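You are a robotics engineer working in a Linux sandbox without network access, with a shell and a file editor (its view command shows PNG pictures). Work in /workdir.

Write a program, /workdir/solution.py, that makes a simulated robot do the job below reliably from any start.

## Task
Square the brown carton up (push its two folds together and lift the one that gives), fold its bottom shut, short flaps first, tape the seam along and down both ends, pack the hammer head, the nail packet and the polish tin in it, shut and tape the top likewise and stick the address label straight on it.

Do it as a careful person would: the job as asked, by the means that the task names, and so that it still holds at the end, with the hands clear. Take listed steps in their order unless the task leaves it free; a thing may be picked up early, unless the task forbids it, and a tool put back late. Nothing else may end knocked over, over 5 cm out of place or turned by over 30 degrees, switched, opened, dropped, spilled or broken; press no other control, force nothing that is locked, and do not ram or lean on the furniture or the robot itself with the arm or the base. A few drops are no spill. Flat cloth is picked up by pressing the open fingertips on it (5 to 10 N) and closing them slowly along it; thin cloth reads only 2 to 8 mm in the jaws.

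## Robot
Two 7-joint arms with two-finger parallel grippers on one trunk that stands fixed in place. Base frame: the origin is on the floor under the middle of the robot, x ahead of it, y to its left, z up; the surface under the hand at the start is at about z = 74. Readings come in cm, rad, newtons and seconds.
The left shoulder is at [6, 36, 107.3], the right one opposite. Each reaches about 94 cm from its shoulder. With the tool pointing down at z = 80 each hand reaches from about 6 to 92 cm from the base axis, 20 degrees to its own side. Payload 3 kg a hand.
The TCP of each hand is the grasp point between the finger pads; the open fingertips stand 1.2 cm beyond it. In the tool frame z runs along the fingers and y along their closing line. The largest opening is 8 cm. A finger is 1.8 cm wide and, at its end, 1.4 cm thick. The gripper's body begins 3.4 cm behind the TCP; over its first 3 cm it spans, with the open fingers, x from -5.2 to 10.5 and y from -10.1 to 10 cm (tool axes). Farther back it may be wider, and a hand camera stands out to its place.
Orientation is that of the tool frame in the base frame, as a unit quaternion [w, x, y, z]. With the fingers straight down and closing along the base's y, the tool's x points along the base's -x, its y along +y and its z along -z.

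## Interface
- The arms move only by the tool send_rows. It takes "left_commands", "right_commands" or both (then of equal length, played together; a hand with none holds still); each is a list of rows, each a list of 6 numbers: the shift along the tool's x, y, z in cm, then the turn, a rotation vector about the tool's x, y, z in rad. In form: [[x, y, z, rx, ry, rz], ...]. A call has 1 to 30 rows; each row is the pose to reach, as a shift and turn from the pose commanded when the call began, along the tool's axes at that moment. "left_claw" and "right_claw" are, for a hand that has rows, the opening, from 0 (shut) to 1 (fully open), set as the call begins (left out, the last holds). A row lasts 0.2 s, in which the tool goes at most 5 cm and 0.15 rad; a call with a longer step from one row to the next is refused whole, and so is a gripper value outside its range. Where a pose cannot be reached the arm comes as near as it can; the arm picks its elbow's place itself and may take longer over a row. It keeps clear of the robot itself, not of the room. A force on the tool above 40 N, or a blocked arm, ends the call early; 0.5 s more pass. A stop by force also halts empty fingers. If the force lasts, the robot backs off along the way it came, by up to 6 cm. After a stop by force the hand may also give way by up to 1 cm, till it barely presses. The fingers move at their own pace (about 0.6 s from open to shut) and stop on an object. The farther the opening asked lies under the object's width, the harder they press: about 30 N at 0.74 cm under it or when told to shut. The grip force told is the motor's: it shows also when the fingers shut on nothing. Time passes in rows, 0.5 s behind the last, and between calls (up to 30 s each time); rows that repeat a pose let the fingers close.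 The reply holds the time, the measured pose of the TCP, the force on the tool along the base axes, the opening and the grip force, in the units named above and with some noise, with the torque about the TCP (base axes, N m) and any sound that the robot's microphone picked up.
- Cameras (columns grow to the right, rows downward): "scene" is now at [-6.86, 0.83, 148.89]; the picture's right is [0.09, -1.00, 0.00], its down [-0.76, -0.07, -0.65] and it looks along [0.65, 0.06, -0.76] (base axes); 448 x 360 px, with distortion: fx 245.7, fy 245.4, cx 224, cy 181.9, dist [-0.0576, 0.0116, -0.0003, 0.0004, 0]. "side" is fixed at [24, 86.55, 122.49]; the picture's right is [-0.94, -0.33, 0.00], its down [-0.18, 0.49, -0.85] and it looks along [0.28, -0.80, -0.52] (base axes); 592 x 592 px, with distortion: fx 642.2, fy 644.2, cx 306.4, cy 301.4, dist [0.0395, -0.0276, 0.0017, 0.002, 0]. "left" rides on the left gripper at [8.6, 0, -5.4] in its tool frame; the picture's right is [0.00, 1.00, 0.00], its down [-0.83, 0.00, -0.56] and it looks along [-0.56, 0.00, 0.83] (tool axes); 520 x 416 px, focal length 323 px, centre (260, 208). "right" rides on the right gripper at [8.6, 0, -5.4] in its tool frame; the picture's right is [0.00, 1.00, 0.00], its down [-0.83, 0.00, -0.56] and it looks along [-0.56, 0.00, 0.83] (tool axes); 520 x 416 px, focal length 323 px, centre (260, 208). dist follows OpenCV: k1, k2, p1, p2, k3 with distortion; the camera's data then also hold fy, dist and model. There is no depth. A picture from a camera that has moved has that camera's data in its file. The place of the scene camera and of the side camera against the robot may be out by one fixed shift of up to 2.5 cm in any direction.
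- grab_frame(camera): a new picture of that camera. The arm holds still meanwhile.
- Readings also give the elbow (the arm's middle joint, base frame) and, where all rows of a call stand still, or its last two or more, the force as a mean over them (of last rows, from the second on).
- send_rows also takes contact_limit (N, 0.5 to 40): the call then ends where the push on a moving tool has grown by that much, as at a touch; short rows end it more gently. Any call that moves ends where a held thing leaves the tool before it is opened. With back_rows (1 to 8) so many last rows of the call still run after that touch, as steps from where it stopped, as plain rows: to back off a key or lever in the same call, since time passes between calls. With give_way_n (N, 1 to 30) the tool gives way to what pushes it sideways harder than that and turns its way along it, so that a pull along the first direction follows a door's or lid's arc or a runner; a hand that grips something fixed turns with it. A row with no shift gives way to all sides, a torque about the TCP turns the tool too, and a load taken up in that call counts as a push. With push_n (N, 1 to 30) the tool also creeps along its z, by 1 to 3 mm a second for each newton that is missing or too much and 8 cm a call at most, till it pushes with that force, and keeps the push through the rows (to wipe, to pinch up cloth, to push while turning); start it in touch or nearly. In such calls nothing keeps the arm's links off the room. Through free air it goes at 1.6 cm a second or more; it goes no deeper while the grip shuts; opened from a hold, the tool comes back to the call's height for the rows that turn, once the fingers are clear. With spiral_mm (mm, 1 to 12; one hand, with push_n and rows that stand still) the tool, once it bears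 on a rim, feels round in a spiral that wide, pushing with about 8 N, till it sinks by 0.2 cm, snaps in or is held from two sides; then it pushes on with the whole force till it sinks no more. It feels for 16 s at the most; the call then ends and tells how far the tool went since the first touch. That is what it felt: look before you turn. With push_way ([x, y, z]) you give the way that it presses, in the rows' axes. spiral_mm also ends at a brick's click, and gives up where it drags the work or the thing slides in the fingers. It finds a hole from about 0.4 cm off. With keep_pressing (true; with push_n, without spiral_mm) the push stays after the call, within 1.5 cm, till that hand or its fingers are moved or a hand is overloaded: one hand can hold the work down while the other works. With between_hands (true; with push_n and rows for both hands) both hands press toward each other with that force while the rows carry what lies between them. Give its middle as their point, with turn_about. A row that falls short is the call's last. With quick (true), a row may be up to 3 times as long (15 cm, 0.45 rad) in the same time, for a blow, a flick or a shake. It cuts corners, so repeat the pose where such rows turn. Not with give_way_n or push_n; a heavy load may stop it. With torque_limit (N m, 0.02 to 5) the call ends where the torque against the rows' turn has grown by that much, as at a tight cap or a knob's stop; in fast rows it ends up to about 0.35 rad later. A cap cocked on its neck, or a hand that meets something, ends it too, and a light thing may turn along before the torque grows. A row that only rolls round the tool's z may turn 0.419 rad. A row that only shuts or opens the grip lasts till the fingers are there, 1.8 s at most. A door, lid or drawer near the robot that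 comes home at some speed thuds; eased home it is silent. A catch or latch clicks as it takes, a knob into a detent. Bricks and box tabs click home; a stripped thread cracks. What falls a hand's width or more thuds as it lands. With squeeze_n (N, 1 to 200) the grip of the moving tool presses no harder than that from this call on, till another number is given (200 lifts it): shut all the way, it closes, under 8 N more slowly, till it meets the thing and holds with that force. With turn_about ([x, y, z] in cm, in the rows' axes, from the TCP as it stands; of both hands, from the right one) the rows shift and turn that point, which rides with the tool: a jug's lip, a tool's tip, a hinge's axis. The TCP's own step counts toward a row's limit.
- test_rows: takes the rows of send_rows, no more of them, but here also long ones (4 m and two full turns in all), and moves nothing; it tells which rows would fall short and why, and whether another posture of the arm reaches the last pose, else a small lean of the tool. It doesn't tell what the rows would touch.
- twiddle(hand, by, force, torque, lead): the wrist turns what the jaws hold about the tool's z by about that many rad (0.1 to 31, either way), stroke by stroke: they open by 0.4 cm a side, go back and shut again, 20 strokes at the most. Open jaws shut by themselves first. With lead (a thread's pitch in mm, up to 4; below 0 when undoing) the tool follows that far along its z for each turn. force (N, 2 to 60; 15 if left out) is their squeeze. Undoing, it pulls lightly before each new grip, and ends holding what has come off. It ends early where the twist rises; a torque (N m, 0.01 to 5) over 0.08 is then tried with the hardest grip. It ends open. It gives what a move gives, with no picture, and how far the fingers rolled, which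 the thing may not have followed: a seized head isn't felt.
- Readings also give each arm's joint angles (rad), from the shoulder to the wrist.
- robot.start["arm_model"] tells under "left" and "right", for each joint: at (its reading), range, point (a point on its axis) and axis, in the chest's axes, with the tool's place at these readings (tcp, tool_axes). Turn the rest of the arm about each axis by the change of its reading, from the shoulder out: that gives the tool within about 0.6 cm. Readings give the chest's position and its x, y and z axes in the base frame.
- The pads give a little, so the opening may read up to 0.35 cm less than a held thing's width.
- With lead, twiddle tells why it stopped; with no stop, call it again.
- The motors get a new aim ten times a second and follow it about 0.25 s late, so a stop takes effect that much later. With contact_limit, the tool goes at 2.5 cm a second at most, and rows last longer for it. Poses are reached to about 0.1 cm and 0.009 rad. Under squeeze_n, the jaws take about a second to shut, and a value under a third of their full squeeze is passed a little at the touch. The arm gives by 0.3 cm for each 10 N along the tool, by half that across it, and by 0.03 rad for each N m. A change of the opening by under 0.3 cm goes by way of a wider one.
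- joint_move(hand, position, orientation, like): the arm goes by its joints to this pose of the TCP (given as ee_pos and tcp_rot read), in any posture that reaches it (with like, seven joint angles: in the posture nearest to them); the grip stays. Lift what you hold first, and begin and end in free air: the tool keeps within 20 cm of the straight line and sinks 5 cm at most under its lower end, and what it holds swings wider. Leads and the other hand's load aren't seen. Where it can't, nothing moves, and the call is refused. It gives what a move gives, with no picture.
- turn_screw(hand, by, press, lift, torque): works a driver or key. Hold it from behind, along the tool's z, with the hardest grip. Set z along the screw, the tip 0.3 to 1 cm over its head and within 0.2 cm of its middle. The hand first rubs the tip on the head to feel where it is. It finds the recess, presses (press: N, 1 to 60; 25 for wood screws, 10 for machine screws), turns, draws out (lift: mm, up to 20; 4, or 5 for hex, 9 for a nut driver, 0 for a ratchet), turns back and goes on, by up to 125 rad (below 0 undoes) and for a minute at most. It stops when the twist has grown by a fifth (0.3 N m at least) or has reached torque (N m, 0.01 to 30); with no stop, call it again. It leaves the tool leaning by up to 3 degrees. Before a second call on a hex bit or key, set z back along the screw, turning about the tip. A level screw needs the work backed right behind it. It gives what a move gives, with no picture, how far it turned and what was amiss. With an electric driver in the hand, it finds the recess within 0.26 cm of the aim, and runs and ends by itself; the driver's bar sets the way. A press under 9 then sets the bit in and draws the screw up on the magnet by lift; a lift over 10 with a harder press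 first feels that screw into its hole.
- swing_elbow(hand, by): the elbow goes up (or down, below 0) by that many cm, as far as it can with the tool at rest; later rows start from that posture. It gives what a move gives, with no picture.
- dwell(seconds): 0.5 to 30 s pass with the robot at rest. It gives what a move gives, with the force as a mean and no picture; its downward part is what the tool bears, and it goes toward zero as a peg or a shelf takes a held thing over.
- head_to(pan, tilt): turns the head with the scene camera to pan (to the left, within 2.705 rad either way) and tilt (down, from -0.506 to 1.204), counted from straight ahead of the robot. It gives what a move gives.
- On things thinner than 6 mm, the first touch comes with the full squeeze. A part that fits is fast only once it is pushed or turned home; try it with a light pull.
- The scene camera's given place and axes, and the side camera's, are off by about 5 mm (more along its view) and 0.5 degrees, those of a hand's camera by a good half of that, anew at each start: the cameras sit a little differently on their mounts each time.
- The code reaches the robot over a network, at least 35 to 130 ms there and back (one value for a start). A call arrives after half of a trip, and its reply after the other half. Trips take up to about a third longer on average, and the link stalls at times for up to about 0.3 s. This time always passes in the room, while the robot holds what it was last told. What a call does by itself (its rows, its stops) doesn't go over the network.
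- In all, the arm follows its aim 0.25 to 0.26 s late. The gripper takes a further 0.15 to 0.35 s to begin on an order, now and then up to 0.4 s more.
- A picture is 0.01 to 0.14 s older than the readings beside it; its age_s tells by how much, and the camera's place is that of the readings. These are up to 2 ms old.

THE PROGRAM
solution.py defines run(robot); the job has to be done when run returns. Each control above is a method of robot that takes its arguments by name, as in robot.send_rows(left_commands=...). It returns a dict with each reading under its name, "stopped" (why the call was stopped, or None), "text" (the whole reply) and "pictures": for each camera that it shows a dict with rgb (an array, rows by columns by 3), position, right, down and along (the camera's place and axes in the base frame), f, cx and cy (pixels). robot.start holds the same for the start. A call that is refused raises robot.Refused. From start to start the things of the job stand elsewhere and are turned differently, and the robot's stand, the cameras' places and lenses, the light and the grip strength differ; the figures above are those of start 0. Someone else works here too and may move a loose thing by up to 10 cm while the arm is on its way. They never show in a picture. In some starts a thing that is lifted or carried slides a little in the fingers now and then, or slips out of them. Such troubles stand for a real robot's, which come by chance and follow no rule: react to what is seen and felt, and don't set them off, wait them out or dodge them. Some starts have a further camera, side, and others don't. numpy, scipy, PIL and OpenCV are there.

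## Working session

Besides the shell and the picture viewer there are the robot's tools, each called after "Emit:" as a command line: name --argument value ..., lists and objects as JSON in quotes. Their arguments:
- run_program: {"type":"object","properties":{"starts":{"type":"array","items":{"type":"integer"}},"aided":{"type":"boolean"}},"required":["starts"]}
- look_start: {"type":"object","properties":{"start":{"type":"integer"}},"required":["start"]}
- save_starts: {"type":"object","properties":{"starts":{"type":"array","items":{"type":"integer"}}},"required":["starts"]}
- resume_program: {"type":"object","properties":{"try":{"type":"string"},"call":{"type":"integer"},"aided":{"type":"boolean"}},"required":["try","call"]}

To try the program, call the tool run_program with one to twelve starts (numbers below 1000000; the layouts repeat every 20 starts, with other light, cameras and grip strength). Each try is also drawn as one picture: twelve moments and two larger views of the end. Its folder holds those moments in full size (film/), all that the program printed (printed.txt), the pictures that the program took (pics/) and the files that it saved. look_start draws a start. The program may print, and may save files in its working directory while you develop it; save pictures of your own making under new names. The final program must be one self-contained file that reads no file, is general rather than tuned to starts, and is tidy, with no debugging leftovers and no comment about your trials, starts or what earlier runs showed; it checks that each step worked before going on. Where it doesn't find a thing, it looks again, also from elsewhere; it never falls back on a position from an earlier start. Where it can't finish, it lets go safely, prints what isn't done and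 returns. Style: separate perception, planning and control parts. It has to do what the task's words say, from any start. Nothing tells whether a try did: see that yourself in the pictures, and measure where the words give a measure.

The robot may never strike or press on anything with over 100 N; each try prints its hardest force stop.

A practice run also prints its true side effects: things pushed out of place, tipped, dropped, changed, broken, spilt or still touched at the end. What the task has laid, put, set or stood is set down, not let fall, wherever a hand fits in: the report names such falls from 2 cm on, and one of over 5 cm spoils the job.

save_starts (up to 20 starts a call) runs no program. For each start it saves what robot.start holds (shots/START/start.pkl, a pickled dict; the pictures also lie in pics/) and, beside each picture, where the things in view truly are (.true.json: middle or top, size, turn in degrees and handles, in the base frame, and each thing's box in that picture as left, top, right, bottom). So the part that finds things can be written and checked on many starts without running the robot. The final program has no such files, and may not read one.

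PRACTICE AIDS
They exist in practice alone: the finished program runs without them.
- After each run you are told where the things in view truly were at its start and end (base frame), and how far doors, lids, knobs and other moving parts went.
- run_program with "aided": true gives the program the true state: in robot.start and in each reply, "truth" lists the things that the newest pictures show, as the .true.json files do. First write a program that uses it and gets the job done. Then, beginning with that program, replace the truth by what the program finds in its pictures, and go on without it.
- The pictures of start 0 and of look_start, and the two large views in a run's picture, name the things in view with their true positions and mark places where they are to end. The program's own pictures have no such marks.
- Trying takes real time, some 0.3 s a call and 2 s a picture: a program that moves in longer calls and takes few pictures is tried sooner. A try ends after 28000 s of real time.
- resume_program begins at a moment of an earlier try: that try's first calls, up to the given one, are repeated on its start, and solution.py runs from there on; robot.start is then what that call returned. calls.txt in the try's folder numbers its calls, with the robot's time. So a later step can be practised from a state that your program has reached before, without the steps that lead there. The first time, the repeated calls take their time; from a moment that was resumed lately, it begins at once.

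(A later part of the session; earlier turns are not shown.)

Emit:
run_program --starts '[367,383,400,401,402,403,404,405,406,407,408,409]'

```text
start 367: the program ran to its end; ended at 1163 s after 423 calls; force stops 0; side effects: none; picture: runs/116_start367/film.png
truly, at the start (base frame, cm): brown carton middle [44.4, 1.1, 74.2], turned -115.0 degrees; hammer head middle [45.6, 39.6, 75.5], turned 4.0 degrees; brown carton inside top [40.8, 2.8, 81.3], turned -115.0 degrees; nail packet middle [41.4, 25.5, 75.4], turned -142.0 degrees; polish tin middle [39.0, -41.7, 75.6], turned 47.0 degrees; address label middle [57.1, 26.5, 81.5], turned -110.0 degrees; label feeder middle [60.6, 25.2, 77.7], turned -110.0 degrees; brown carton back top flap middle [45.8, -15.0, 75.1], turned to 0.0 degrees (shut 90.0, open 0.0); red tape gun middle [52.4, -26.6, 76.9], turned 10.0 degrees; brown carton back wall middle [38.5, -11.6, 75.1], turned to 178.0 degrees (shut 90.0, open 0.0); brown carton front top flap middle [51.8, -2.3, 74.2], turned to 0.0 degrees (shut 90.0, open 0.0); brown carton left top flap middle [52.7, 0.6, 74.8], turned to 0.0 degrees (shut 90.0, open 0.0); brown carton left bottom flap middle [38.7, 7.1, 74.8], turned to 0.0 degrees (shut 90.0, open 0.0); brown carton left wall middle [45.7, 3.8, 74.8], turned to 2.0 degrees (shut 90.0, open 0.0); brown carton front bottom flap middle [37.0, 4.6, 74.2], turned to 0.0 degrees (shut 90.0, open 0.0); brown carton back bottom flap middle [31.1, -8.1, 75.1], turned to 0.0 degrees (shut 90.0, open 0.0)
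truly, at the end (base frame, cm): brown carton middle [52.1, -3.1, 78.7], turned -174.0 degrees; hammer head middle [54.1, 7.0, 76.2], turned -176.0 degrees; brown carton inside top [51.4, 4.0, 74.8], turned -174.0 degrees; nail packet middle [54.1, 2.5, 76.1], turned 7.0 degrees; polish tin middle [47.2, 3.0, 76.3], turned -160.0 degrees; address label middle [50.6, 7.7, 83.5], turned -83.0 degrees; brown carton back top flap middle [50.5, 7.6, 83.3], turned to 90.3 degrees (shut 90.0, open 0.0); brown carton front top flap middle [51.8, 0.5, 83.3], turned to 90.2 degrees (shut 90.0, open 0.0); brown carton right top flap middle [44.5, 3.5, 82.9], turned to 90.0 degrees (shut 90.0, open 0.0); brown carton left top flap middle [57.7, 4.6, 82.9], turned to 90.0 degrees (shut 90.0, open 0.0); brown carton back wall middle [50.1, 11.1, 78.7], turned to 92.3 degrees (shut 90.0, open 0.0); brown carton right wall middle [41.0, 3.0, 78.7], turned to 87.7 degrees (shut 90.0, open 0.0); brown carton left wall middle [61.2, 5.1, 78.7], turned to 87.7 degrees (shut 90.0, open 0.0); label feeder middle [60.6, 25.2, 77.7], turned -110.0 degrees; red tape gun middle [52.1, -26.7, 76.9], turned 10.0 degrees; brown carton back bottom flap middle [50.5, 7.6, 74.2], turned to 90.0 degrees (shut 90.0, open 0.0)
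truly, parts that move: brown carton back top flap turns from 90 (shut) to 0 (open) degrees: 0 at the start, -160.4 to 90.3 on the way, 90.3 at the end; brown carton back wall turns from 90 (shut) to 0 (open) degrees: 178 at the start, 45 to 178 on the way, 92.3 at the end; brown carton front top flap turns from 90 (shut) to 0 (open) degrees: 0 at the start, -156.9 to 90.6 on the way, 90.2 at the end; brown carton left top flap turns from 90 (shut) to 0 (open) degrees: 0 at the start, 0 to 136 on the way, 90 at the end; brown carton left bottom flap turns from 90 (shut) to 0 (open) degrees: 0 at the start, 0 to 158.5 on the way, 89.7 at the end; brown carton left wall turns from 90 (shut) to 0 (open) degrees: 2 at the start, 2 to 135 on the way, 87.7 at the end; brown carton front bottom flap turns from 90 (shut) to 0 (open) degrees: 0 at the start, 0 to 90.5 on the way, 90 at the end; brown carton back bottom flap turns from 90 (shut) to 0 (open) degrees: 0 at the start, -0.2 to 90.5 on the way, 90 at the end
Trying to shut and tape the top: a move was stopped (stopped in row 12 (right hand): the held thing left the tool; the commanded pose is now the measured one).

start 383: the program ran to its end; ended at 1140 s after 414 calls; force stops 0; side effects: none; picture: runs/116_start383/film.png
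truly, at the start (base frame, cm): brown carton middle [53.9, 8.7, 74.2], turned -58.0 degrees; hammer head middle [56.1, 37.6, 75.5], turned 76.0 degrees; brown carton inside top [50.5, 6.6, 81.3], turned -58.0 degrees; nail packet middle [43.3, 29.8, 75.4], turned -48.0 degrees; polish tin middle [42.1, -49.7, 75.6], turned -179.0 degrees; address label middle [62.7, 34.3, 81.5], turned -90.0 degrees; label feeder middle [66.5, 34.3, 77.7], turned -90.0 degrees; red tape gun middle [57.4, -26.6, 76.9], turned 10.0 degrees; brown carton left top flap middle [58.8, 15.4, 74.8], turned to 0.0 degrees (shut 90.0, open 0.0); brown carton right bottom flap middle [56.3, -9.8, 74.4], turned to -0.0 degrees (shut 90.0, open 0.0); brown carton back bottom flap middle [54.4, -7.5, 75.1], turned to 0.0 degrees (shut 90.0, open 0.0); brown carton back wall middle [61.3, -3.2, 75.1], turned to 178.0 degrees (shut 90.0, open 0.0); brown carton right top flap middle [69.4, -1.6, 74.4], turned to -0.0 degrees (shut 90.0, open 0.0); brown carton front top flap middle [60.8, 13.0, 74.2], turned to 0.0 degrees (shut 90.0, open 0.0); brown carton left wall middle [52.3, 11.3, 74.8], turned to 2.0 degrees (shut 90.0, open 0.0); brown carton back top flap middle [68.2, 1.1, 75.1], turned to 0.0 degrees (shut 90.0, open 0.0)
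truly, at the end (base frame, cm): brown carton middle [51.1, 6.4, 78.7], turned -166.0 degrees; hammer head middle [50.5, 16.2, 76.1], turned 15.0 degrees; brown carton inside top [49.4, 13.3, 74.8], turned -166.0 degrees; nail packet middle [52.6, 12.4, 76.1], turned 14.0 degrees; polish tin middle [44.7, 11.5, 76.3], turned -104.0 degrees; address label middle [48.1, 17.0, 83.5], turned -76.0 degrees; brown carton back top flap middle [47.9, 16.7, 83.3], turned to 90.3 degrees (shut 90.0, open 0.0); brown carton front top flap middle [50.2, 9.8, 83.3], turned to 90.1 degrees (shut 90.0, open 0.0); brown carton right top flap middle [42.6, 11.8, 82.9], turned to 90.0 degrees (shut 90.0, open 0.0); brown carton back wall middle [47.0, 20.1, 78.7], turned to 92.7 degrees (shut 90.0, open 0.0); brown carton left top flap middle [55.5, 14.7, 82.9], turned to 90.0 degrees (shut 90.0, open 0.0); brown carton right wall middle [39.2, 10.8, 78.7], turned to 87.3 degrees (shut 90.0, open 0.0); brown carton left wall middle [58.9, 15.7, 78.7], turned to 87.3 degrees (shut 90.0, open 0.0); brown carton back bottom flap middle [47.9, 16.7, 74.2], turned to 90.0 degrees (shut 90.0, open 0.0); brown carton front bottom flap middle [50.2, 9.8, 74.2], turned to 90.0 degrees (shut 90.0, open 0.0); brown carton right bottom flap middle [42.6, 11.8, 74.5], turned to 89.7 degrees (shut 90.0, open 0.0)
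truly, parts that move: brown carton left top flap turns from 90 (shut) to 0 (open) degrees: 0 at the start, 0 to 136.6 on the way, 90 at the end; brown carton right bottom flap turns from 90 (shut) to 0 (open) degrees: -0 at the start, -0 to 157 on the way, 89.7 at the end; brown carton back bottom flap turns from 90 (shut) to 0 (open) degrees: 0 at the start, -0.2 to 90.5 on the way, 90 at the end; brown carton back wall turns from 90 (shut) to 0 (open) degrees: 178 at the start, 45 to 178 on the way, 92.7 at the end; brown carton right top flap turns from 90 (shut) to 0 (open) degrees: -0 at the start, -0 to 133.7 on the way, 90 at the end; brown carton front top flap turns from 90 (shut) to 0 (open) degrees: 0 at the start, -154 to 90.6 on the way, 90.1 at the end; brown carton left wall turns from 90 (shut) to 0 (open) degrees: 2 at the start, 2 to 135 on the way, 87.3 at the end; brown carton back top flap turns from 90 (shut) to 0 (open) degrees: 0 at the start, -157.5 to 90.3 on the way, 90.3 at the end

start 400: the program ran to its end; ended at 1115 s after 420 calls; force stops 0; side effects: none; picture: runs/116_start400/film.png
truly, at the start (base frame, cm): brown carton middle [51.0, 19.0, 74.2], turned -90.0 degrees; hammer head middle [41.1, 45.2, 75.5], turned -103.0 degrees; brown carton inside top [47.0, 19.0, 81.3], turned -90.0 degrees; nail packet middle [50.7, 35.5, 75.4], turned -49.0 degrees; polish tin middle [45.3, -30.5, 75.6], turned -61.0 degrees; address label middle [61.3, 43.0, 81.5], turned -90.0 degrees; brown carton back top flap middle [59.1, 5.0, 75.1], turned to 0.0 degrees (shut 90.0, open 0.0); brown carton back wall middle [51.0, 5.0, 75.1], turned to 178.0 degrees (shut 90.0, open 0.0); label feeder middle [65.1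, 43.0, 77.7], turned -90.0 degrees; red tape gun middle [57.4, -16.6, 76.9], turned 10.0 degrees; brown carton back bottom flap middle [42.9, 5.0, 75.1], turned to 0.0 degrees (shut 90.0, open 0.0); brown carton front top flap middle [59.1, 19.0, 74.2], turned to 0.0 degrees (shut 90.0, open 0.0); brown carton left top flap middle [58.7, 22.0, 74.8], turned to 0.0 degrees (shut 90.0, open 0.0); leaflet middle [85.9, 12.0, 87.3], turned -90.0 degrees; brown carton left bottom flap middle [43.3, 22.0, 74.8], turned to 0.0 degrees (shut 90.0, open 0.0); brown carton left wall middle [51.0, 22.0, 74.8], turned to 2.0 degrees (shut 90.0, open 0.0)
truly, at the end (base frame, cm): brown carton middle [53.4, 8.7, 78.7], turned -165.0 degrees; hammer head middle [52.5, 18.4, 76.1], turned 16.0 degrees; brown carton inside top [51.6, 15.6, 74.8], turned -165.0 degrees; nail packet middle [54.8, 14.8, 76.1], turned 16.0 degrees; polish tin middle [46.9, 13.5, 76.3], turned 39.0 degrees; address label middle [50.1, 19.1, 83.5], turned -75.0 degrees; brown carton back top flap middle [50.0, 19.0, 83.3], turned to 90.3 degrees (shut 90.0, open 0.0); brown carton front top flap middle [52.5, 12.1, 83.3], turned to 90.2 degrees (shut 90.0, open 0.0); brown carton right top flap middle [44.8, 14.0, 82.9], turned to 90.0 degrees (shut 90.0, open 0.0); brown carton back wall middle [49.1, 22.4, 78.7], turned to 92.7 degrees (shut 90.0, open 0.0); brown carton left top flap middle [57.7, 17.1, 82.9], turned to 90.0 degrees (shut 90.0, open 0.0); brown carton right wall middle [41.4, 13.0, 78.7], turned to 87.3 degrees (shut 90.0, open 0.0); red tape gun middle [57.7, -16.6, 76.9], turned 11.0 degrees; brown carton left wall middle [61.1, 18.1, 78.7], turned to 87.3 degrees (shut 90.0,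 open 0.0); brown carton back bottom flap middle [50.0, 19.0, 74.2], turned to 90.0 degrees (shut 90.0, open 0.0); brown carton front bottom flap middle [52.5, 12.1, 74.2], turned to 90.0 degrees (shut 90.0, open 0.0)
truly, parts that move: brown carton back top flap turns from 90 (shut) to 0 (open) degrees: 0 at the start, -158.6 to 90.3 on the way, 90.3 at the end; brown carton back wall turns from 90 (shut) to 0 (open) degrees: 178 at the start, 45 to 178 on the way, 92.7 at the end; brown carton back bottom flap turns from 90 (shut) to 0 (open) degrees: 0 at the start, -0.2 to 90.5 on the way, 90 at the end; brown carton front top flap turns from 90 (shut) to 0 (open) degrees: 0 at the start, -153.8 to 90.6 on the way, 90.2 at the end; brown carton left top flap turns from 90 (shut) to 0 (open) degrees: 0 at the start, 0 to 136.7 on the way, 90 at the end; brown carton left bottom flap turns from 90 (shut) to 0 (open) degrees: 0 at the start, 0 to 158 on the way, 89.7 at the end; brown carton left wall turns from 90 (shut) to 0 (open) degrees: 2 at the start, 2 to 135 on the way, 87.3 at the end; brown carton front bottom flap turns from 90 (shut) to 0 (open) degrees: 0 at the start, 0 to 90.5 on the way, 90 at the end
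Trying to pack the hammer head: a move was stopped (stopped in row 7 (left hand): the held thing left the tool; the commanded pose is now the measured one).
Trying to pack the nail packet: a move was stopped (stopped in row 13 (left hand): the held thing left the tool; the commanded pose is now the measured one).
Trying to shut and tape the top: a move was stopped (stopped in row 19 (right hand): the held thing left the tool; the commanded pose is now the measured one).

start 401: the program ran to its end; ended at 1171 s after 468 calls; force stops 0; side effects: none; picture: runs/116_start401/film.png
truly, at the start (base frame, cm): brown carton middle [53.3, 20.3, 74.2], turned -109.0 degrees; hammer head middle [37.8, 51.4, 75.5], turned 45.0 degrees; brown carton inside top [49.6, 21.6, 81.3], turned -109.0 degrees; nail packet middle [39.7, 41.4, 75.4], turned 92.0 degrees; polish tin middle [43.8, -34.0, 75.6], turned -21.0 degrees; address label middle [56.3, 43.0, 81.5], turned -90.0 degrees; brown carton back top flap middle [56.5, 4.4, 75.1], turned to 0.0 degrees (shut 90.0, open 0.0); red tape gun middle [52.4, -16.6, 76.9], turned 10.0 degrees; brown carton back wall middle [48.8, 7.0, 75.1], turned to 178.0 degrees (shut 90.0, open 0.0); brown carton right bottom flap middle [40.5, 6.7, 74.4], turned to -0.0 degrees (shut 90.0, open 0.0); label feeder middle [60.1, 43.0, 77.7], turned -90.0 degrees; brown carton back bottom flap middle [41.1, 9.7, 75.1], turned to 0.0 degrees (shut 90.0, open 0.0); brown carton front top flap middle [61.0, 17.6, 74.2], turned to 0.0 degrees (shut 90.0, open 0.0); brown carton left bottom flap middle [47.0, 25.6, 74.8], turned to 0.0 degrees (shut 90.0, open 0.0); leaflet middle [80.9, 12.0, 87.3], turned -90.0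 degrees; brown carton left top flap middle [61.6, 20.6, 74.8], turned to 0.0 degrees (shut 90.0, open 0.0)
truly, at the end (base frame, cm): brown carton middle [51.7, 9.9, 78.7], turned -160.0 degrees; hammer head middle [50.6, 20.2, 76.2], turned 22.0 degrees; brown carton inside top [49.3, 16.7, 74.8], turned -160.0 degrees; nail packet middle [52.2, 16.0, 76.1], turned -160.0 degrees; polish tin middle [45.5, 14.5, 76.3], turned 85.0 degrees; address label middle [56.3, 43.0, 81.5], turned -90.0 degrees; brown carton back top flap middle [47.3, 21.8, 86.5], turned to 28.0 degrees (shut 90.0, open 0.0); brown carton front top flap middle [51.5, 10.4, 86.8], turned to 9.1 degrees (shut 90.0, open 0.0); brown carton left top flap middle [55.5, 18.8, 83.4], turned to 82.5 degrees (shut 90.0, open 0.0); brown carton back wall middle [46.8, 23.4, 78.7], turned to 90.7 degrees (shut 90.0, open 0.0); brown carton right top flap middle [43.0, 14.5, 83.2], turned to 84.9 degrees (shut 90.0, open 0.0); brown carton left wall middle [58.9, 20.1, 78.7], turned to 89.3 degrees (shut 90.0, open 0.0); brown carton back bottom flap middle [48.0, 20.0, 74.2], turned to 90.0 degrees (shut 90.0, open 0.0); brown carton left bottom flap middle [55.5, 18.8, 74.5], turned to 89.7 degrees (shut 90.0, open 0.0); brown carton front bottom flap middle [50.5, 13.3, 74.2], turned to 90.0 degrees (shut 90.0, open 0.0); brown carton right wall middle [39.7, 13.3, 78.7], turned to 89.3 degrees (shut 90.0, open 0.0)
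truly, parts that move: brown carton back top flap turns from 90 (shut) to 0 (open) degrees: 0 at the start, -156.3 to 90.3 on the way, 28 at the end; brown carton back wall turns from 90 (shut) to 0 (open) degrees: 178 at the start, 45 to 178 on the way, 90.7 at the end; brown carton right bottom flap turns from 90 (shut) to 0 (open) degrees: -0 at the start, -0 to 155.8 on the way, 89.7 at the end; brown carton back bottom flap turns from 90 (shut) to 0 (open) degrees: 0 at the start, 0 to 90.5 on the way, 90 at the end; brown carton front top flap turns from 90 (shut) to 0 (open) degrees: 0 at the start, -155.8 to 90.6 on the way, 9.1 at the end; brown carton left bottom flap turns from 90 (shut) to 0 (open) degrees: 0 at the start, 0 to 159.9 on the way, 89.7 at the end; brown carton left top flap turns from 90 (shut) to 0 (open) degrees: 0 at the start, 0 to 136.5 on the way, 82.5 at the end; brown carton front bottom flap turns from 90 (shut) to 0 (open) degrees: 0 at the start, 0 to 90.5 on the way, 90 at the end
Trying to shut and tape the top: a move was stopped (stopped in row 12 (right hand): the held thing left the tool; the commanded pose is now the measured one).
Trying to shut and tape the top: the roller does not run on the seam.
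Trying to shut and tape the top: the long flaps catch on the short ones.
Trying to shut and tape the top: the long flaps catch on the short ones.
Trying to shut and tape the top: the long flaps catch on the short ones.
Trying to shut and tape the top: the long flaps catch on the short ones.
Not done: shut and tape the top; stick the label on.

start 402: the program ran to its end; ended at 1032 s after 362 calls; force stops 0; side effects: none; picture: runs/116_start402/film.png
truly, at the start (base frame, cm): brown carton middle [51.8, 13.1, 74.2], turned -85.0 degrees; hammer head middle [43.3, 37.7, 75.5], turned -65.0 degrees; brown carton inside top [47.8, 12.7, 81.3], turned -85.0 degrees; nail packet middle [52.8, 40.8, 75.4], turned -106.0 degrees; polish tin middle [55.4, -39.0, 75.6], turned 10.0 degrees; address label middle [62.0, 38.4, 81.5], turned -93.0 degrees; brown carton back bottom flap middle [44.8, -1.5, 75.1], turned to 0.0 degrees (shut 90.0, open 0.0); label feeder middle [65.8, 38.2, 77.7], turned -93.0 degrees; brown carton back wall middle [52.9, -0.9, 75.1], turned to 178.0 degrees (shut 90.0, open 0.0); brown carton left wall middle [51.5, 16.1, 74.8], turned to 2.0 degrees (shut 90.0, open 0.0); brown carton left bottom flap middle [43.8, 15.4, 74.8], turned to 0.0 degrees (shut 90.0, open 0.0); brown carton left top flap middle [59.2, 16.7, 74.8], turned to 0.0 degrees (shut 90.0, open 0.0); brown carton front bottom flap middle [43.7, 12.4, 74.2], turned to 0.0 degrees (shut 90.0, open 0.0); brown carton back top flap middle [61.0, -0.2, 75.1], turned to 0.0 degrees (shut 90.0, open 0.0); brown carton front top flap middle [59.9, 13.7, 74.2], turned to 0.0 degrees (shut 90.0, open 0.0); red tape gun middle [62.4, -21.6, 76.9],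 turned 10.0 degrees
truly, at the end (base frame, cm): brown carton middle [58.4, 2.0, 78.7], turned -173.0 degrees; hammer head middle [59.0, 11.9, 76.1], turned 8.0 degrees; brown carton inside top [57.5, 9.1, 74.8], turned -173.0 degrees; nail packet middle [60.6, 7.9, 76.1], turned -173.0 degrees; polish tin middle [53.2, 7.7, 76.3], turned -164.0 degrees; address label middle [56.5, 12.7, 83.5], turned -83.0 degrees; brown carton back top flap middle [56.5, 12.6, 83.3], turned to 90.3 degrees (shut 90.0, open 0.0); brown carton front top flap middle [58.0, 5.5, 83.3], turned to 90.2 degrees (shut 90.0, open 0.0); brown carton right top flap middle [50.6, 8.4, 82.9], turned to 90.0 degrees (shut 90.0, open 0.0); brown carton left top flap middle [63.8, 9.7, 82.9], turned to 90.0 degrees (shut 90.0, open 0.0); brown carton back wall middle [56.0, 16.1, 78.7], turned to 92.6 degrees (shut 90.0, open 0.0); brown carton left wall middle [67.3, 10.3, 78.7], turned to 87.4 degrees (shut 90.0, open 0.0); red tape gun middle [62.6, -21.5, 76.9], turned 10.0 degrees; brown carton right wall middle [47.1, 7.8, 78.7], turned to 87.4 degrees (shut 90.0, open 0.0); brown carton back bottom flap middle [56.5, 12.6, 74.2], turned to 90.0 degrees (shut 90.0, open 0.0); label feeder middle [65.8, 38.2, 77.7], turned -93.0 degrees
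truly, parts that move: brown carton back bottom flap turns from 90 (shut) to 0 (open) degrees: 0 at the start, 0 to 90.5 on the way, 90 at the end; brown carton back wall turns from 90 (shut) to 0 (open) degrees: 178 at the start, 45 to 178 on the way, 92.6 at the end; brown carton left wall turns from 90 (shut) to 0 (open) degrees: 2 at the start, 2 to 135 on the way, 87.4 at the end; brown carton left bottom flap turns from 90 (shut) to 0 (open) degrees: 0 at the start, 0 to 154.8 on the way, 89.7 at the end; brown carton left top flap turns from 90 (shut) to 0 (open) degrees: 0 at the start, 0 to 136.2 on the way, 90 at the end; brown carton front bottom flap turns from 90 (shut) to 0 (open) degrees: 0 at the start, 0 to 90.5 on the way, 90 at the end; brown carton back top flap turns from 90 (shut) to 0 (open) degrees: 0 at the start, -154.7 to 90.3 on the way, 90.3 at the end; brown carton front top flap turns from 90 (shut) to 0 (open) degrees: 0 at the start, -156.5 to 90.5 on the way, 90.2 at the end

start 403: the program ran to its end; ended at 1132 s after 416 calls; force stops 0; side effects: none; picture: runs/116_start403/film.png
truly, at the start (base frame, cm): brown carton middle [53.9, 8.7, 74.2], turned -58.0 degrees; hammer head middle [56.1, 37.5, 75.5], turned 76.0 degrees; brown carton inside top [50.5, 6.6, 81.3], turned -58.0 degrees; nail packet middle [43.3, 29.8, 75.4], turned -48.0 degrees; polish tin middle [42.1, -49.7, 75.6], turned -179.0 degrees; address label middle [62.7, 34.2, 81.5], turned -90.0 degrees; red tape gun middle [57.4, -26.6, 76.9], turned 10.0 degrees; brown carton right bottom flap middle [56.3, -9.8, 74.4], turned to -0.0 degrees (shut 90.0, open 0.0); brown carton back bottom flap middle [54.3, -7.5, 75.1],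 turned to 0.0 degrees (shut 90.0, open 0.0); brown carton right wall middle [62.9, -5.8, 74.4], turned to 2.0 degrees (shut 90.0, open 0.0); brown carton back wall middle [61.3, -3.2, 75.1], turned to 178.0 degrees (shut 90.0, open 0.0); brown carton right top flap middle [69.4, -1.7, 74.4], turned to -0.0 degrees (shut 90.0, open 0.0); label feeder middle [66.5, 34.3, 77.7], turned -90.0 degrees; brown carton back top flap middle [68.2, 1.1, 75.1], turned to 0.0 degrees (shut 90.0, open 0.0); brown carton left top flap middle [58.8, 15.3, 74.8], turned to 0.0 degrees (shut 90.0, open 0.0); brown carton left wall middle [52.3, 11.2, 74.8], turned to 2.0 degrees (shut 90.0, open 0.0)
truly, at the end (base frame, cm): brown carton middle [51.0, 6.3, 78.7], turned -166.0 degrees; hammer head middle [50.6, 16.3, 76.2], turned 15.0 degrees; brown carton inside top [49.2, 13.3, 74.8], turned -166.0 degrees; nail packet middle [51.8, 12.3, 76.0], turned 17.0 degrees; polish tin middle [44.8, 11.7, 76.3], turned 46.0 degrees; address label middle [48.0, 16.8, 83.5], turned -76.0 degrees; brown carton back top flap middle [47.8, 16.6, 83.3], turned to 90.3 degrees (shut 90.0, open 0.0); brown carton front top flap middle [50.1, 9.8, 83.3], turned to 90.2 degrees (shut 90.0, open 0.0); brown carton right top flap middle [42.5, 11.7, 82.9], turned to 90.0 degrees (shut 90.0, open 0.0); brown carton back wall middle [46.9, 20.1, 78.7], turned to 92.4 degrees (shut 90.0, open 0.0); brown carton left top flap middle [55.4, 14.7, 82.9], turned to 90.0 degrees (shut 90.0, open 0.0); brown carton right wall middle [39.1, 10.7, 78.7], turned to 87.6 degrees (shut 90.0, open 0.0); brown carton left wall middle [58.8, 15.7, 78.7], turned to 87.6 degrees (shut 90.0, open 0.0); brown carton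 back bottom flap middle [47.8, 16.6, 74.2], turned to 90.0 degrees (shut 90.0, open 0.0); brown carton front bottom flap middle [50.1, 9.8, 74.2], turned to 90.0 degrees (shut 90.0, open 0.0); brown carton right bottom flap middle [42.5, 11.7, 74.5], turned to 89.7 degrees (shut 90.0, open 0.0)
truly, parts that move: brown carton right bottom flap turns from 90 (shut) to 0 (open) degrees: -0 at the start, -0 to 158.6 on the way, 89.7 at the end; brown carton back bottom flap turns from 90 (shut) to 0 (open) degrees: 0 at the start, -0.1 to 90.5 on the way, 90 at the end; brown carton right wall turns from 90 (shut) to 0 (open) degrees: 2 at the start, 2 to 135 on the way, 87.6 at the end; brown carton back wall turns from 90 (shut) to 0 (open) degrees: 178 at the start, 45 to 178 on the way, 92.4 at the end; brown carton right top flap turns from 90 (shut) to 0 (open) degrees: -0 at the start, -0 to 133.7 on the way, 90 at the end; brown carton back top flap turns from 90 (shut) to 0 (open) degrees: 0 at the start, -159.4 to 90.3 on the way, 90.3 at the end; brown carton left top flap turns from 90 (shut) to 0 (open) degrees: 0 at the start, 0 to 136.5 on the way, 90 at the end; brown carton left wall turns from 90 (shut) to 0 (open) degrees: 2 at the start, 2 to 135 on the way, 87.6 at the end
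Trying to shut and tape the bottom: a move was stopped (stopped in row 12 (right hand): the held thing left the tool; the commanded pose is now the measured one).

start 404: the program ran to its end; ended at 1116 s after 408 calls; force stops 0; side effects: none; picture: runs/116_start404/film.png
truly, at the start (base frame, cm): brown carton middle [41.3, 15.0, 74.2], turned -60.0 degrees; hammer head middle [46.4, 55.5, 75.5], turned 118.0 degrees; brown carton inside top [37.9, 13.0, 81.3], turned -60.0 degrees; nail packet middle [44.0, 38.1, 75.4], turned -124.0 degrees; polish tin middle [59.6, -31.9, 75.6], turned 51.0 degrees; address label middle [57.1, 40.0, 81.5], turned -106.0 degrees; red tape gun middle [52.4, -16.6, 76.9], turned 10.0 degrees; brown carton back top flap middle [55.3, 6.8, 75.1], turned to 0.0 degrees (shut 90.0, open 0.0); brown carton back wall middle [48.2, 2.8, 75.1], turned to 178.0 degrees (shut 90.0, open 0.0); brown carton back bottom flap middle [41.1, -1.2, 75.1], turned to 0.0 degrees (shut 90.0, open 0.0); leaflet middle [85.1, 11.6, 87.3], turned -95.0 degrees; brown carton front top flap middle [48.4, 19.0, 74.2], turned to 0.0 degrees (shut 90.0, open 0.0); label feeder middle [60.7, 38.9, 77.7], turned -106.0 degrees; brown carton left top flap middle [46.6, 21.4, 74.8], turned to 0.0 degrees (shut 90.0, open 0.0); brown carton left wall middle [39.8, 17.6, 74.8], turned to 2.0 degrees (shut 90.0, open 0.0); brown carton front bottom flap middle [34.2, 11.0, 74.2], turned to 0.0 degrees (shut 90.0, open 0.0)
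truly, at the end (base frame, cm): brown carton middle [56.5, 3.4, 78.7], turned -165.0 degrees; hammer head middle [55.9, 13.4, 76.2], turned 16.0 degrees; brown carton inside top [54.6, 10.3, 74.8], turned -165.0 degrees; polish tin middle [50.4, 8.5, 76.3], turned -178.0 degrees; address label middle [53.3, 13.7, 83.5], turned -75.0 degrees; brown carton back top flap middle [53.0, 13.6, 83.3], turned to 90.3 degrees (shut 90.0, open 0.0); brown carton front top flap middle [55.5, 6.8, 83.3], turned to 90.2 degrees (shut 90.0, open 0.0); brown carton right top flap middle [47.9, 8.6, 82.9], turned to 90.0 degrees (shut 90.0, open 0.0); brown carton back wall middle [52.1, 17.1, 78.7], turned to 92.7 degrees (shut 90.0, open 0.0); brown carton left top flap middle [60.7, 11.8, 82.9], turned to 90.0 degrees (shut 90.0, open 0.0); red tape gun middle [52.8, -16.3, 76.9], turned 10.0 degrees; brown carton right wall middle [44.4, 7.6, 78.7], turned to 87.3 degrees (shut 90.0, open 0.0); brown carton left wall middle [64.1, 12.9, 78.7], turned to 87.3 degrees (shut 90.0, open 0.0); label feeder middle [60.7, 38.9, 77.7], turned -106.0 degrees; brown carton back bottom flap middle [53.0, 13.6, 74.2], turned to 90.0 degrees (shut 90.0, open 0.0); brown carton front bottom flap middle [55.5, 6.8, 74.2], turned to 90.0 degrees (shut 90.0, open 0.0)
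truly, parts that move: brown carton back top flap turns from 90 (shut) to 0 (open) degrees: 0 at the start, -157.2 to 90.3 on the way, 90.3 at the end; brown carton back wall turns from 90 (shut) to 0 (open) degrees: 178 at the start, 45 to 178 on the way, 92.7 at the end; brown carton back bottom flap turns from 90 (shut) to 0 (open) degrees: 0 at the start, -0.1 to 90.5 on the way, 90 at the end; brown carton front top flap turns from 90 (shut) to 0 (open) degrees: 0 at the start, -154.5 to 90.6 on the way, 90.2 at the end; brown carton left top flap turns from 90 (shut) to 0 (open) degrees: 0 at the start, 0 to 136.4 on the way, 90 at the end; brown carton left wall turns from 90 (shut) to 0 (open) degrees: 2 at the start, 2 to 135 on the way, 87.3 at the end; brown carton front bottom flap turns from 90 (shut) to 0 (open) degrees: 0 at the start, 0 to 90.5 on the way, 90 at the end; brown carton left bottom flap turns from 90 (shut) to 0 (open) degrees: 0 at the start, 0 to 156.9 on the way, 89.7 at the end
Trying to pack the polish tin: a move was stopped (stopped in row 8 (right hand): the held thing left the tool; the commanded pose is now the measured one).
Trying to pack the polish tin: a move was stopped (stopped in row 7 (right hand): the held thing left the tool; the commanded pose is now the measured one).

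start 405: the program ran to its end; ended at 1044 s after 380 calls; force stops 0; side effects: none; picture: runs/116_start405/film.png
truly, at the start (base frame, cm): brown carton middle [56.0, 24.0, 74.2], turned -90.0 degrees; hammer head middle [73.4, 35.5, 75.5], turned -160.0 degrees; brown carton inside top [52.0, 24.0, 81.3], turned -90.0 degrees; nail packet middle [56.1, 49.8, 75.4], turned 142.0 degrees; polish tin middle [55.4, -30.3, 75.6], turned -51.0 degrees; address label middle [66.3, 48.0, 81.5], turned -90.0 degrees; red tape gun middle [62.4, -11.6, 76.9], turned 10.0 degrees; brown carton left bottom flap middle [48.2, 27.0, 74.8], turned to 0.0 degrees (shut 90.0, open 0.0); brown carton right wall middle [56.0, 7.0, 74.4], turned to 2.0 degrees (shut 90.0, open 0.0); brown carton back wall middle [56.0, 10.0, 75.1], turned to 178.0 degrees (shut 90.0, open 0.0); brown carton front bottom flap middle [47.9, 24.0, 74.2], turned to 0.0 degrees (shut 90.0, open 0.0); brown carton left wall middle [56.0, 27.0, 74.8], turned to 2.0 degrees (shut 90.0, open 0.0); brown carton right bottom flap middle [48.3, 7.0, 74.4], turned to -0.0 degrees (shut 90.0, open 0.0); brown carton back top flap middle [64.1, 10.0, 75.1], turned to 0.0 degrees (shut 90.0, open 0.0); brown carton back bottom flap middle [47.9, 10.0, 75.1], turned to 0.0 degrees (shut 90.0, open 0.0); brown carton left top flap middle [63.7, 27.0, 74.8], turned to 0.0 degrees (shut 90.0, open 0.0)
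truly, at the end (base frame, cm): brown carton middle [54.3, 7.9, 78.7], turned -165.0 degrees; hammer head middle [54.8, 18.3, 76.2], turned -165.0 degrees; brown carton inside top [52.4, 14.9, 74.8], turned -165.0 degrees; nail packet middle [55.8, 14.0, 76.1], turned -164.0 degrees; polish tin middle [48.3, 13.2, 76.3], turned 138.0 degrees; address label middle [51.3, 18.4, 83.5], turned -74.0 degrees; brown carton back top flap middle [51.0, 18.2, 83.3], turned to 90.3 degrees (shut 90.0, open 0.0); brown carton front top flap middle [53.4, 11.4, 83.3], turned to 90.1 degrees (shut 90.0, open 0.0); brown carton left top flap middle [58.6, 16.4, 82.9], turned to 90.0 degrees (shut 90.0, open 0.0); brown carton right top flap middle [45.7, 13.1, 82.9], turned to 90.0 degrees (shut 90.0, open 0.0); brown carton back wall middle [50.0, 21.6, 78.7], turned to 92.2 degrees (shut 90.0, open 0.0); red tape gun middle [62.9, -11.5, 76.9], turned 11.0 degrees; brown carton left wall middle [62.0, 17.5, 78.7], turned to 87.8 degrees (shut 90.0, open 0.0); brown carton right wall middle [42.3, 12.1, 78.7], turned to 87.8 degrees (shut 90.0, open 0.0); brown carton back bottom flap middle [51.0, 18.2, 74.2], turned to 90.0 degrees (shut 90.0, open 0.0); brown carton front bottom flap middle [53.4, 11.4, 74.2], turned to 90.0 degrees (shut 90.0, open 0.0)
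truly, parts that move: brown carton left bottom flap turns from 90 (shut) to 0 (open) degrees: 0 at the start, 0 to 160.2 on the way, 89.7 at the end; brown carton right wall turns from 90 (shut) to 0 (open) degrees: 2 at the start, 2 to 135 on the way, 87.8 at the end; brown carton back wall turns from 90 (shut) to 0 (open) degrees: 178 at the start, 45 to 178 on the way, 92.2 at the end; brown carton front bottom flap turns from 90 (shut) to 0 (open) degrees: 0 at the start, 0 to 90.6 on the way, 90 at the end; brown carton left wall turns from 90 (shut) to 0 (open) degrees: 2 at the start, 2 to 135 on the way, 87.8 at the end; brown carton right bottom flap turns from 90 (shut) to 0 (open) degrees: -0 at the start, -0 to 159.2 on the way, 89.7 at the end; brown carton back top flap turns from 90 (shut) to 0 (open) degrees: 0 at the start, -158.1 to 90.3 on the way, 90.3 at the end; brown carton back bottom flap turns from 90 (shut) to 0 (open) degrees: 0 at the start, -0.1 to 90.6 on the way, 90 at the end

start 406: the program ran to its end; ended at 1130 s after 395 calls; force stops 1, the hardest at 40 N; side effects: none; picture: runs/116_start406/film.png
truly, at the start (base frame, cm): brown carton middle [36.9, 21.8, 74.2], turned -63.0 degrees; hammer head middle [42.8, 55.1, 75.5], turned 115.0 degrees; brown carton inside top [33.4, 20.0, 81.3], turned -63.0 degrees; nail packet middle [44.6, 40.7, 75.4], turned -75.0 degrees; polish tin middle [34.3, -32.4, 75.6], turned 46.0 degrees; address label middle [53.7, 49.3, 81.5], turned -79.0 degrees; red tape gun middle [47.4, -11.6, 76.9], turned 10.0 degrees; brown carton back wall middle [43.3, 9.3, 75.1], turned to 178.0 degrees (shut 90.0, open 0.0); label feeder middle [57.4, 50.0, 77.7], turned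 -79.0 degrees; brown carton back top flap middle [50.5, 13.1, 75.1], turned to 0.0 degrees (shut 90.0, open 0.0); brown carton back bottom flap middle [36.1, 5.6, 75.1], turned to 0.0 degrees (shut 90.0, open 0.0); brown carton left top flap middle [42.4, 28.0, 74.8], turned to 0.0 degrees (shut 90.0, open 0.0); brown carton front top flap middle [44.1, 25.5, 74.2], turned to 0.0 degrees (shut 90.0, open 0.0); brown carton left wall middle [35.5, 24.5, 74.8], turned to 2.0 degrees (shut 90.0, open 0.0); brown carton front bottom flap middle [29.7, 18.1, 74.2], turned to 0.0 degrees (shut 90.0, open 0.0); brown carton left bottom flap middle [28.6, 20.9, 74.8], turned to 0.0 degrees (shut 90.0, open 0.0)
truly, at the end (base frame, cm): brown carton middle [51.4, 9.6, 78.7], turned -163.0 degrees; hammer head middle [51.2, 19.6, 76.2], turned -157.0 degrees; brown carton inside top [49.4, 16.5, 74.8], turned -163.0 degrees; nail packet middle [52.7, 15.6, 76.1], turned 17.0 degrees; polish tin middle [45.6, 14.8, 76.3], turned -37.0 degrees; address label middle [47.8, 20.0, 83.5], turned -73.0 degrees; brown carton back top flap middle [47.7, 19.8, 83.3], turned to 90.3 degrees (shut 90.0, open 0.0); brown carton front top flap middle [50.4, 13.1, 83.3], turned to 90.2 degrees (shut 90.0, open 0.0); brown carton right top flap middle [42.7, 14.6, 82.9], turned to 90.0 degrees (shut 90.0, open 0.0); brown carton back wall middle [46.6, 23.2, 78.7], turned to 92.7 degrees (shut 90.0, open 0.0); brown carton left top flap middle [55.4, 18.2, 82.9], turned to 90.0 degrees (shut 90.0, open 0.0); red tape gun middle [47.7, -11.4, 76.9], turned 10.0 degrees; brown carton right wall middle [39.3, 13.4, 78.7], turned to 87.3 degrees (shut 90.0, open 0.0); brown carton left wall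 middle [58.8, 19.4, 78.7], turned to 87.3 degrees (shut 90.0, open 0.0); brown carton back bottom flap middle [47.7, 19.8, 74.2], turned to 90.0 degrees (shut 90.0, open 0.0); brown carton front bottom flap middle [50.4, 13.1, 74.2], turned to 90.0 degrees (shut 90.0, open 0.0)
truly, parts that move: brown carton back wall turns from 90 (shut) to 0 (open) degrees: 178 at the start, 45 to 178 on the way, 92.7 at the end; brown carton back top flap turns from 90 (shut) to 0 (open) degrees: 0 at the start, -156.5 to 90.3 on the way, 90.3 at the end; brown carton back bottom flap turns from 90 (shut) to 0 (open) degrees: 0 at the start, 0 to 90.5 on the way, 90 at the end; brown carton left top flap turns from 90 (shut) to 0 (open) degrees: 0 at the start, 0 to 136 on the way, 90 at the end; brown carton front top flap turns from 90 (shut) to 0 (open) degrees: 0 at the start, -156.4 to 90.6 on the way, 90.2 at the end; brown carton left wall turns from 90 (shut) to 0 (open) degrees: 2 at the start, 2 to 135 on the way, 87.3 at the end; brown carton front bottom flap turns from 90 (shut) to 0 (open) degrees: 0 at the start, 0 to 90.5 on the way, 90 at the end; brown carton left bottom flap turns from 90 (shut) to 0 (open) degrees: 0 at the start, 0 to 157.9 on the way, 89.6 at the end

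start 407: the program ran to its end; ended at 1062 s after 371 calls; force stops 0; side effects: none; picture: runs/116_start407/film.png
truly, at the start (base frame, cm): brown carton middle [44.4, 1.1, 74.2], turned -115.0 degrees; hammer head middle [45.6, 39.6, 75.5], turned 4.0 degrees; brown carton inside top [40.8, 2.8, 81.3], turned -115.0 degrees; nail packet middle [41.4, 25.5, 75.4], turned -142.0 degrees; polish tin middle [39.0, -41.7, 75.6], turned 47.0 degrees; address label middle [57.1, 26.5, 81.5], turned -110.0 degrees; red tape gun middle [52.4, -26.6, 76.9], turned 10.0 degrees; label feeder middle [60.6, 25.2, 77.7], turned -110.0 degrees; brown carton back top flap middle [45.8, -15.0, 75.1], turned to 0.0 degrees (shut 90.0, open 0.0); brown carton front top flap middle [51.8, -2.3, 74.2], turned to 0.0 degrees (shut 90.0, open 0.0); brown carton left top flap middle [52.7, 0.6, 74.8], turned to 0.0 degrees (shut 90.0, open 0.0); brown carton back wall middle [38.5, -11.6, 75.1], turned to 178.0 degrees (shut 90.0, open 0.0); brown carton left wall middle [45.7, 3.8, 74.8], turned to 2.0 degrees (shut 90.0, open 0.0); leaflet middle [81.4, 9.6, 87.3], turned -89.0 degrees; brown carton back bottom flap middle [31.1, -8.1, 75.1], turned to 0.0 degrees (shut 90.0, open 0.0); brown carton left bottom flap middle [38.7, 7.1, 74.8], turned to 0.0 degrees (shut 90.0, open 0.0)
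truly, at the end (base frame, cm): brown carton middle [53.8, -6.5, 78.7], turned -179.0 degrees; hammer head middle [55.8, 3.3, 76.2], turned 2.0 degrees; brown carton inside top [53.7, 0.7, 74.8], turned -179.0 degrees; nail packet middle [56.6, -0.9, 76.1], turned 1.0 degrees; polish tin middle [49.4, -0.3, 76.3], turned -139.0 degrees; address label middle [52.7, 4.5, 83.5], turned -87.0 degrees; brown carton back top flap middle [53.0, 4.3, 83.3], turned to 90.3 degrees (shut 90.0, open 0.0); brown carton front top flap middle [53.7, -2.9, 83.3], turned to 90.2 degrees (shut 90.0, open 0.0); brown carton left top flap middle [60.0, 0.6, 82.9], turned to 90.0 degrees (shut 90.0, open 0.0); brown carton right top flap middle [46.7, 0.7, 82.9], turned to 90.0 degrees (shut 90.0, open 0.0); brown carton back wall middle [52.9, 7.8, 78.7], turned to 92.7 degrees (shut 90.0, open 0.0); brown carton left wall middle [63.5, 0.8, 78.7], turned to 87.3 degrees (shut 90.0, open 0.0); brown carton right wall middle [43.2, 0.5, 78.7], turned to 87.3 degrees (shut 90.0, open 0.0); red tape gun middle [52.4, -26.8, 76.9], turned 10.0 degrees; label feeder middle [60.6, 25.2, 77.7], turned -110.0 degrees; brown carton back bottom flap middle [53.0, 4.3, 74.2], turned to 90.0 degrees (shut 90.0, open 0.0)
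truly, parts that move: brown carton back top flap turns from 90 (shut) to 0 (open) degrees: 0 at the start, -154.5 to 90.3 on the way, 90.3 at the end; brown carton front top flap turns from 90 (shut) to 0 (open) degrees: 0 at the start, -158.2 to 90.6 on the way, 90.2 at the end; brown carton left top flap turns from 90 (shut) to 0 (open) degrees: 0 at the start, 0 to 136.4 on the way, 90 at the end; brown carton back wall turns from 90 (shut) to 0 (open) degrees: 178 at the start, 45 to 178 on the way, 92.7 at the end; brown carton left wall turns from 90 (shut) to 0 (open) degrees: 2 at the start, 2 to 135 on the way, 87.3 at the end; brown carton back bottom flap turns from 90 (shut) to 0 (open) degrees: 0 at the start, -0.1 to 90.5 on the way, 90 at the end; brown carton left bottom flap turns from 90 (shut) to 0 (open) degrees: 0 at the start, 0 to 157.5 on the way, 89.7 at the end; brown carton right bottom flap turns from 90 (shut) to 0 (open) degrees: -0 at the start, -0 to 156.8 on the way, 89.7 at the end

start 408: the program ran to its end; ended at 1032 s after 371 calls; force stops 0; side effects: none; picture: runs/116_start408/film.png
truly, at the start (base frame, cm): hammer head middle [52.2, 46.8, 75.5], turned -155.0 degrees; brown carton inside top [65.3, 13.6, 81.3], turned -178.0 degrees; nail packet middle [47.7, 34.6, 75.4], turned 12.0 degrees; polish tin middle [62.5, -35.2, 75.6], turned -135.0 degrees; address label middle [64.7, 42.7, 81.5], turned -59.0 degrees; red tape gun middle [62.4, -16.6, 76.9], turned 10.0 degrees; label feeder middle [68.0, 44.6, 77.7], turned -59.0 degrees; brown carton front top flap middle [65.8, 1.5, 74.2], turned to 0.0 degrees (shut 90.0, open 0.0); brown carton left top flap middle [68.8, 2.0, 74.8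], turned to 0.0 degrees (shut 90.0, open 0.0); brown carton back top flap middle [51.8, 0.9, 75.1], turned to 0.0 degrees (shut 90.0, open 0.0); brown carton right top flap middle [48.8, 1.2, 74.4], turned to -0.0 degrees (shut 90.0, open 0.0); brown carton back bottom flap middle [51.2, 17.2, 75.1], turned to 0.0 degrees (shut 90.0, open 0.0); brown carton left wall middle [68.5, 9.7, 74.8], turned to 2.0 degrees (shut 90.0, open 0.0); brown carton front bottom flap middle [65.1, 17.7, 74.2], turned to 0.0 degrees (shut 90.0, open 0.0); brown carton right bottom flap middle [48.2, 16.7, 74.4], turned to -0.0 degrees (shut 90.0, open 0.0); brown carton back wall middle [51.5, 9.0, 75.1], turned to 178.0 degrees (shut 90.0, open 0.0)
truly, at the end (base frame, cm): brown carton middle [55.2, 7.3, 78.7], turned -166.0 degrees; hammer head middle [54.5, 17.1, 76.1], turned 14.0 degrees; brown carton inside top [53.5, 14.3, 74.8], turned -166.0 degrees; nail packet middle [56.1, 13.3, 76.1], turned 16.0 degrees; polish tin middle [48.8, 12.4, 76.3], turned 59.0 degrees; address label middle [52.2, 17.8, 83.5], turned -77.0 degrees; brown carton back top flap middle [52.0, 17.7, 83.3], turned to 90.3 degrees (shut 90.0, open 0.0); brown carton front top flap middle [54.3, 10.8, 83.3], turned to 90.2 degrees (shut 90.0, open 0.0); brown carton right top flap middle [46.7, 12.8, 82.9], turned to 90.0 degrees (shut 90.0, open 0.0); brown carton left top flap middle [59.6, 15.6, 82.9], turned to 90.0 degrees (shut 90.0, open 0.0); brown carton back wall middle [51.1, 21.1, 78.7], turned to 92.7 degrees (shut 90.0, open 0.0); red tape gun middle [62.3, -16.5, 76.9], turned 10.0 degrees; brown carton left wall middle [63.0, 16.6, 78.7], turned to 87.3 degrees (shut 90.0, open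 0.0); brown carton right wall middle [43.3, 11.8, 78.7], turned to 87.3 degrees (shut 90.0, open 0.0); brown carton back bottom flap middle [52.0, 17.6, 74.2], turned to 90.0 degrees (shut 90.0, open 0.0); brown carton front bottom flap middle [54.3, 10.8, 74.2], turned to 90.0 degrees (shut 90.0, open 0.0)
truly, parts that move: brown carton front top flap turns from 90 (shut) to 0 (open) degrees: 0 at the start, -153.7 to 90.6 on the way, 90.2 at the end; brown carton left top flap turns from 90 (shut) to 0 (open) degrees: 0 at the start, 0 to 136.3 on the way, 90 at the end; brown carton back top flap turns from 90 (shut) to 0 (open) degrees: 0 at the start, -157.5 to 90.3 on the way, 90.3 at the end; brown carton right top flap turns from 90 (shut) to 0 (open) degrees: -0 at the start, -0 to 133.6 on the way, 90 at the end; brown carton back bottom flap turns from 90 (shut) to 0 (open) degrees: 0 at the start, -0.7 to 90.5 on the way, 90 at the end; brown carton left wall turns from 90 (shut) to 0 (open) degrees: 2 at the start, 2 to 135 on the way, 87.3 at the end; brown carton front bottom flap turns from 90 (shut) to 0 (open) degrees: 0 at the start, -0.1 to 90.5 on the way, 90 at the end; brown carton right bottom flap turns from 90 (shut) to 0 (open) degrees: -0 at the start, -0 to 157.2 on the way, 89.7 at the end

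start 409: the program ran to its end; ended at 1315 s after 508 calls; force stops 0; side effects: none; picture: runs/116_start409/film.png
truly, at the start (base frame, cm): brown carton middle [51.0, 19.0, 74.2], turned -90.0 degrees; hammer head middle [37.1, 41.7, 75.5], turned -105.0 degrees; brown carton inside top [47.0, 19.0, 81.3], turned -90.0 degrees; nail packet middle [50.7, 42.7, 75.4], turned 149.0 degrees; polish tin middle [36.3, -18.7, 75.6], turned 102.0 degrees; address label middle [61.3, 43.0, 81.5], turned -90.0 degrees; brown carton back top flap middle [59.1, 5.0, 75.1], turned to 0.0 degrees (shut 90.0, open 0.0); brown carton back wall middle [51.0, 5.0, 75.1], turned to 178.0 degrees (shut 90.0, open 0.0); red tape gun middle [57.4, -16.6, 76.9], turned 10.0 degrees; leaflet middle [85.9, 12.0, 87.3], turned -90.0 degrees; brown carton front top flap middle [59.1, 19.0, 74.2], turned to 0.0 degrees (shut 90.0, open 0.0); brown carton back bottom flap middle [42.9, 5.0, 75.1], turned to 0.0 degrees (shut 90.0, open 0.0); brown carton right bottom flap middle [43.3, 2.0, 74.4], turned to -0.0 degrees (shut 90.0, open 0.0); brown carton left top flap middle [58.7, 22.0, 74.8], turned to 0.0 degrees (shut 90.0, open 0.0); label feeder middle [65.1, 43.0, 77.7], turned -90.0 degrees; brown carton left wall middle [51.0, 22.0, 74.8], turned to 2.0 degrees (shut 90.0, open 0.0)
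truly, at the end (base frame, cm): brown carton middle [54.7, 8.6, 78.7], turned -163.0 degrees; hammer head middle [54.4, 18.7, 76.2], turned -162.0 degrees; brown carton inside top [52.6, 15.4, 74.8], turned -163.0 degrees; nail packet middle [55.9, 14.9, 76.1], turned -163.0 degrees; polish tin middle [48.8, 13.9, 76.3], turned -64.0 degrees; address label middle [50.8, 18.7, 83.5], turned -73.0 degrees; brown carton back top flap middle [50.9, 18.7, 83.3], turned to 90.3 degrees (shut 90.0, open 0.0); brown carton front top flap middle [53.6, 12.0, 83.3], turned to 90.2 degrees (shut 90.0, open 0.0); brown carton right top flap middle [45.9, 13.5, 82.9], turned to 90.0 degrees (shut 90.0, open 0.0); brown carton back wall middle [49.9, 22.1, 78.7], turned to 92.6 degrees (shut 90.0, open 0.0); brown carton left top flap middle [58.6, 17.2, 82.9], turned to 90.0 degrees (shut 90.0, open 0.0); red tape gun middle [57.6, -16.6, 76.9], turned 10.0 degrees; brown carton right wall middle [42.5, 12.4, 78.7], turned to 87.4 degrees (shut 90.0, open 0.0); brown carton left wall middle [62.0, 18.4, 78.7], turned to 87.4 degrees (shut 90.0, open 0.0); brown carton back bottom flap middle [50.9, 18.7, 74.2], turned to 90.0 degrees (shut 90.0, open 0.0); brown carton front bottom flap middle [53.6, 12.0, 74.2], turned to 90.0 degrees (shut 90.0, open 0.0)
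truly, parts that move: brown carton back top flap turns from 90 (shut) to 0 (open) degrees: 0 at the start, -156.5 to 90.3 on the way, 90.3 at the end; brown carton back wall turns from 90 (shut) to 0 (open) degrees: 178 at the start, 45 to 178 on the way, 92.6 at the end; brown carton front top flap turns from 90 (shut) to 0 (open) degrees: 0 at the start, -157.4 to 90.6 on the way, 90.2 at the end; brown carton back bottom flap turns from 90 (shut) to 0 (open) degrees: 0 at the start, -0.2 to 90.5 on the way, 90 at the end; brown carton right bottom flap turns from 90 (shut) to 0 (open) degrees: -0 at the start, -0 to 155.4 on the way, 89.7 at the end; brown carton left top flap turns from 90 (shut) to 0 (open) degrees: 0 at the start, 0 to 136.1 on the way, 90 at the end; brown carton left wall turns from 90 (shut) to 0 (open) degrees: 2 at the start, 2 to 135 on the way, 87.4 at the end; brown carton left bottom flap turns from 90 (shut) to 0 (open) degrees: 0 at the start, 0 to 158.9 on the way, 89.6 at the end
Trying to shut and tape the bottom: a move was stopped (stopped in row 15 (right hand): the held thing left the tool; the commanded pose is now the measured one).
Trying to pack the hammer head: a move was stopped (stopped in row 7 (left hand): the held thing left the tool; the commanded pose is now the measured one).
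Trying to shut and tape the top: a move was stopped (stopped in row 8 (right hand): the held thing left the tool; the commanded pose is now the measured one).
```

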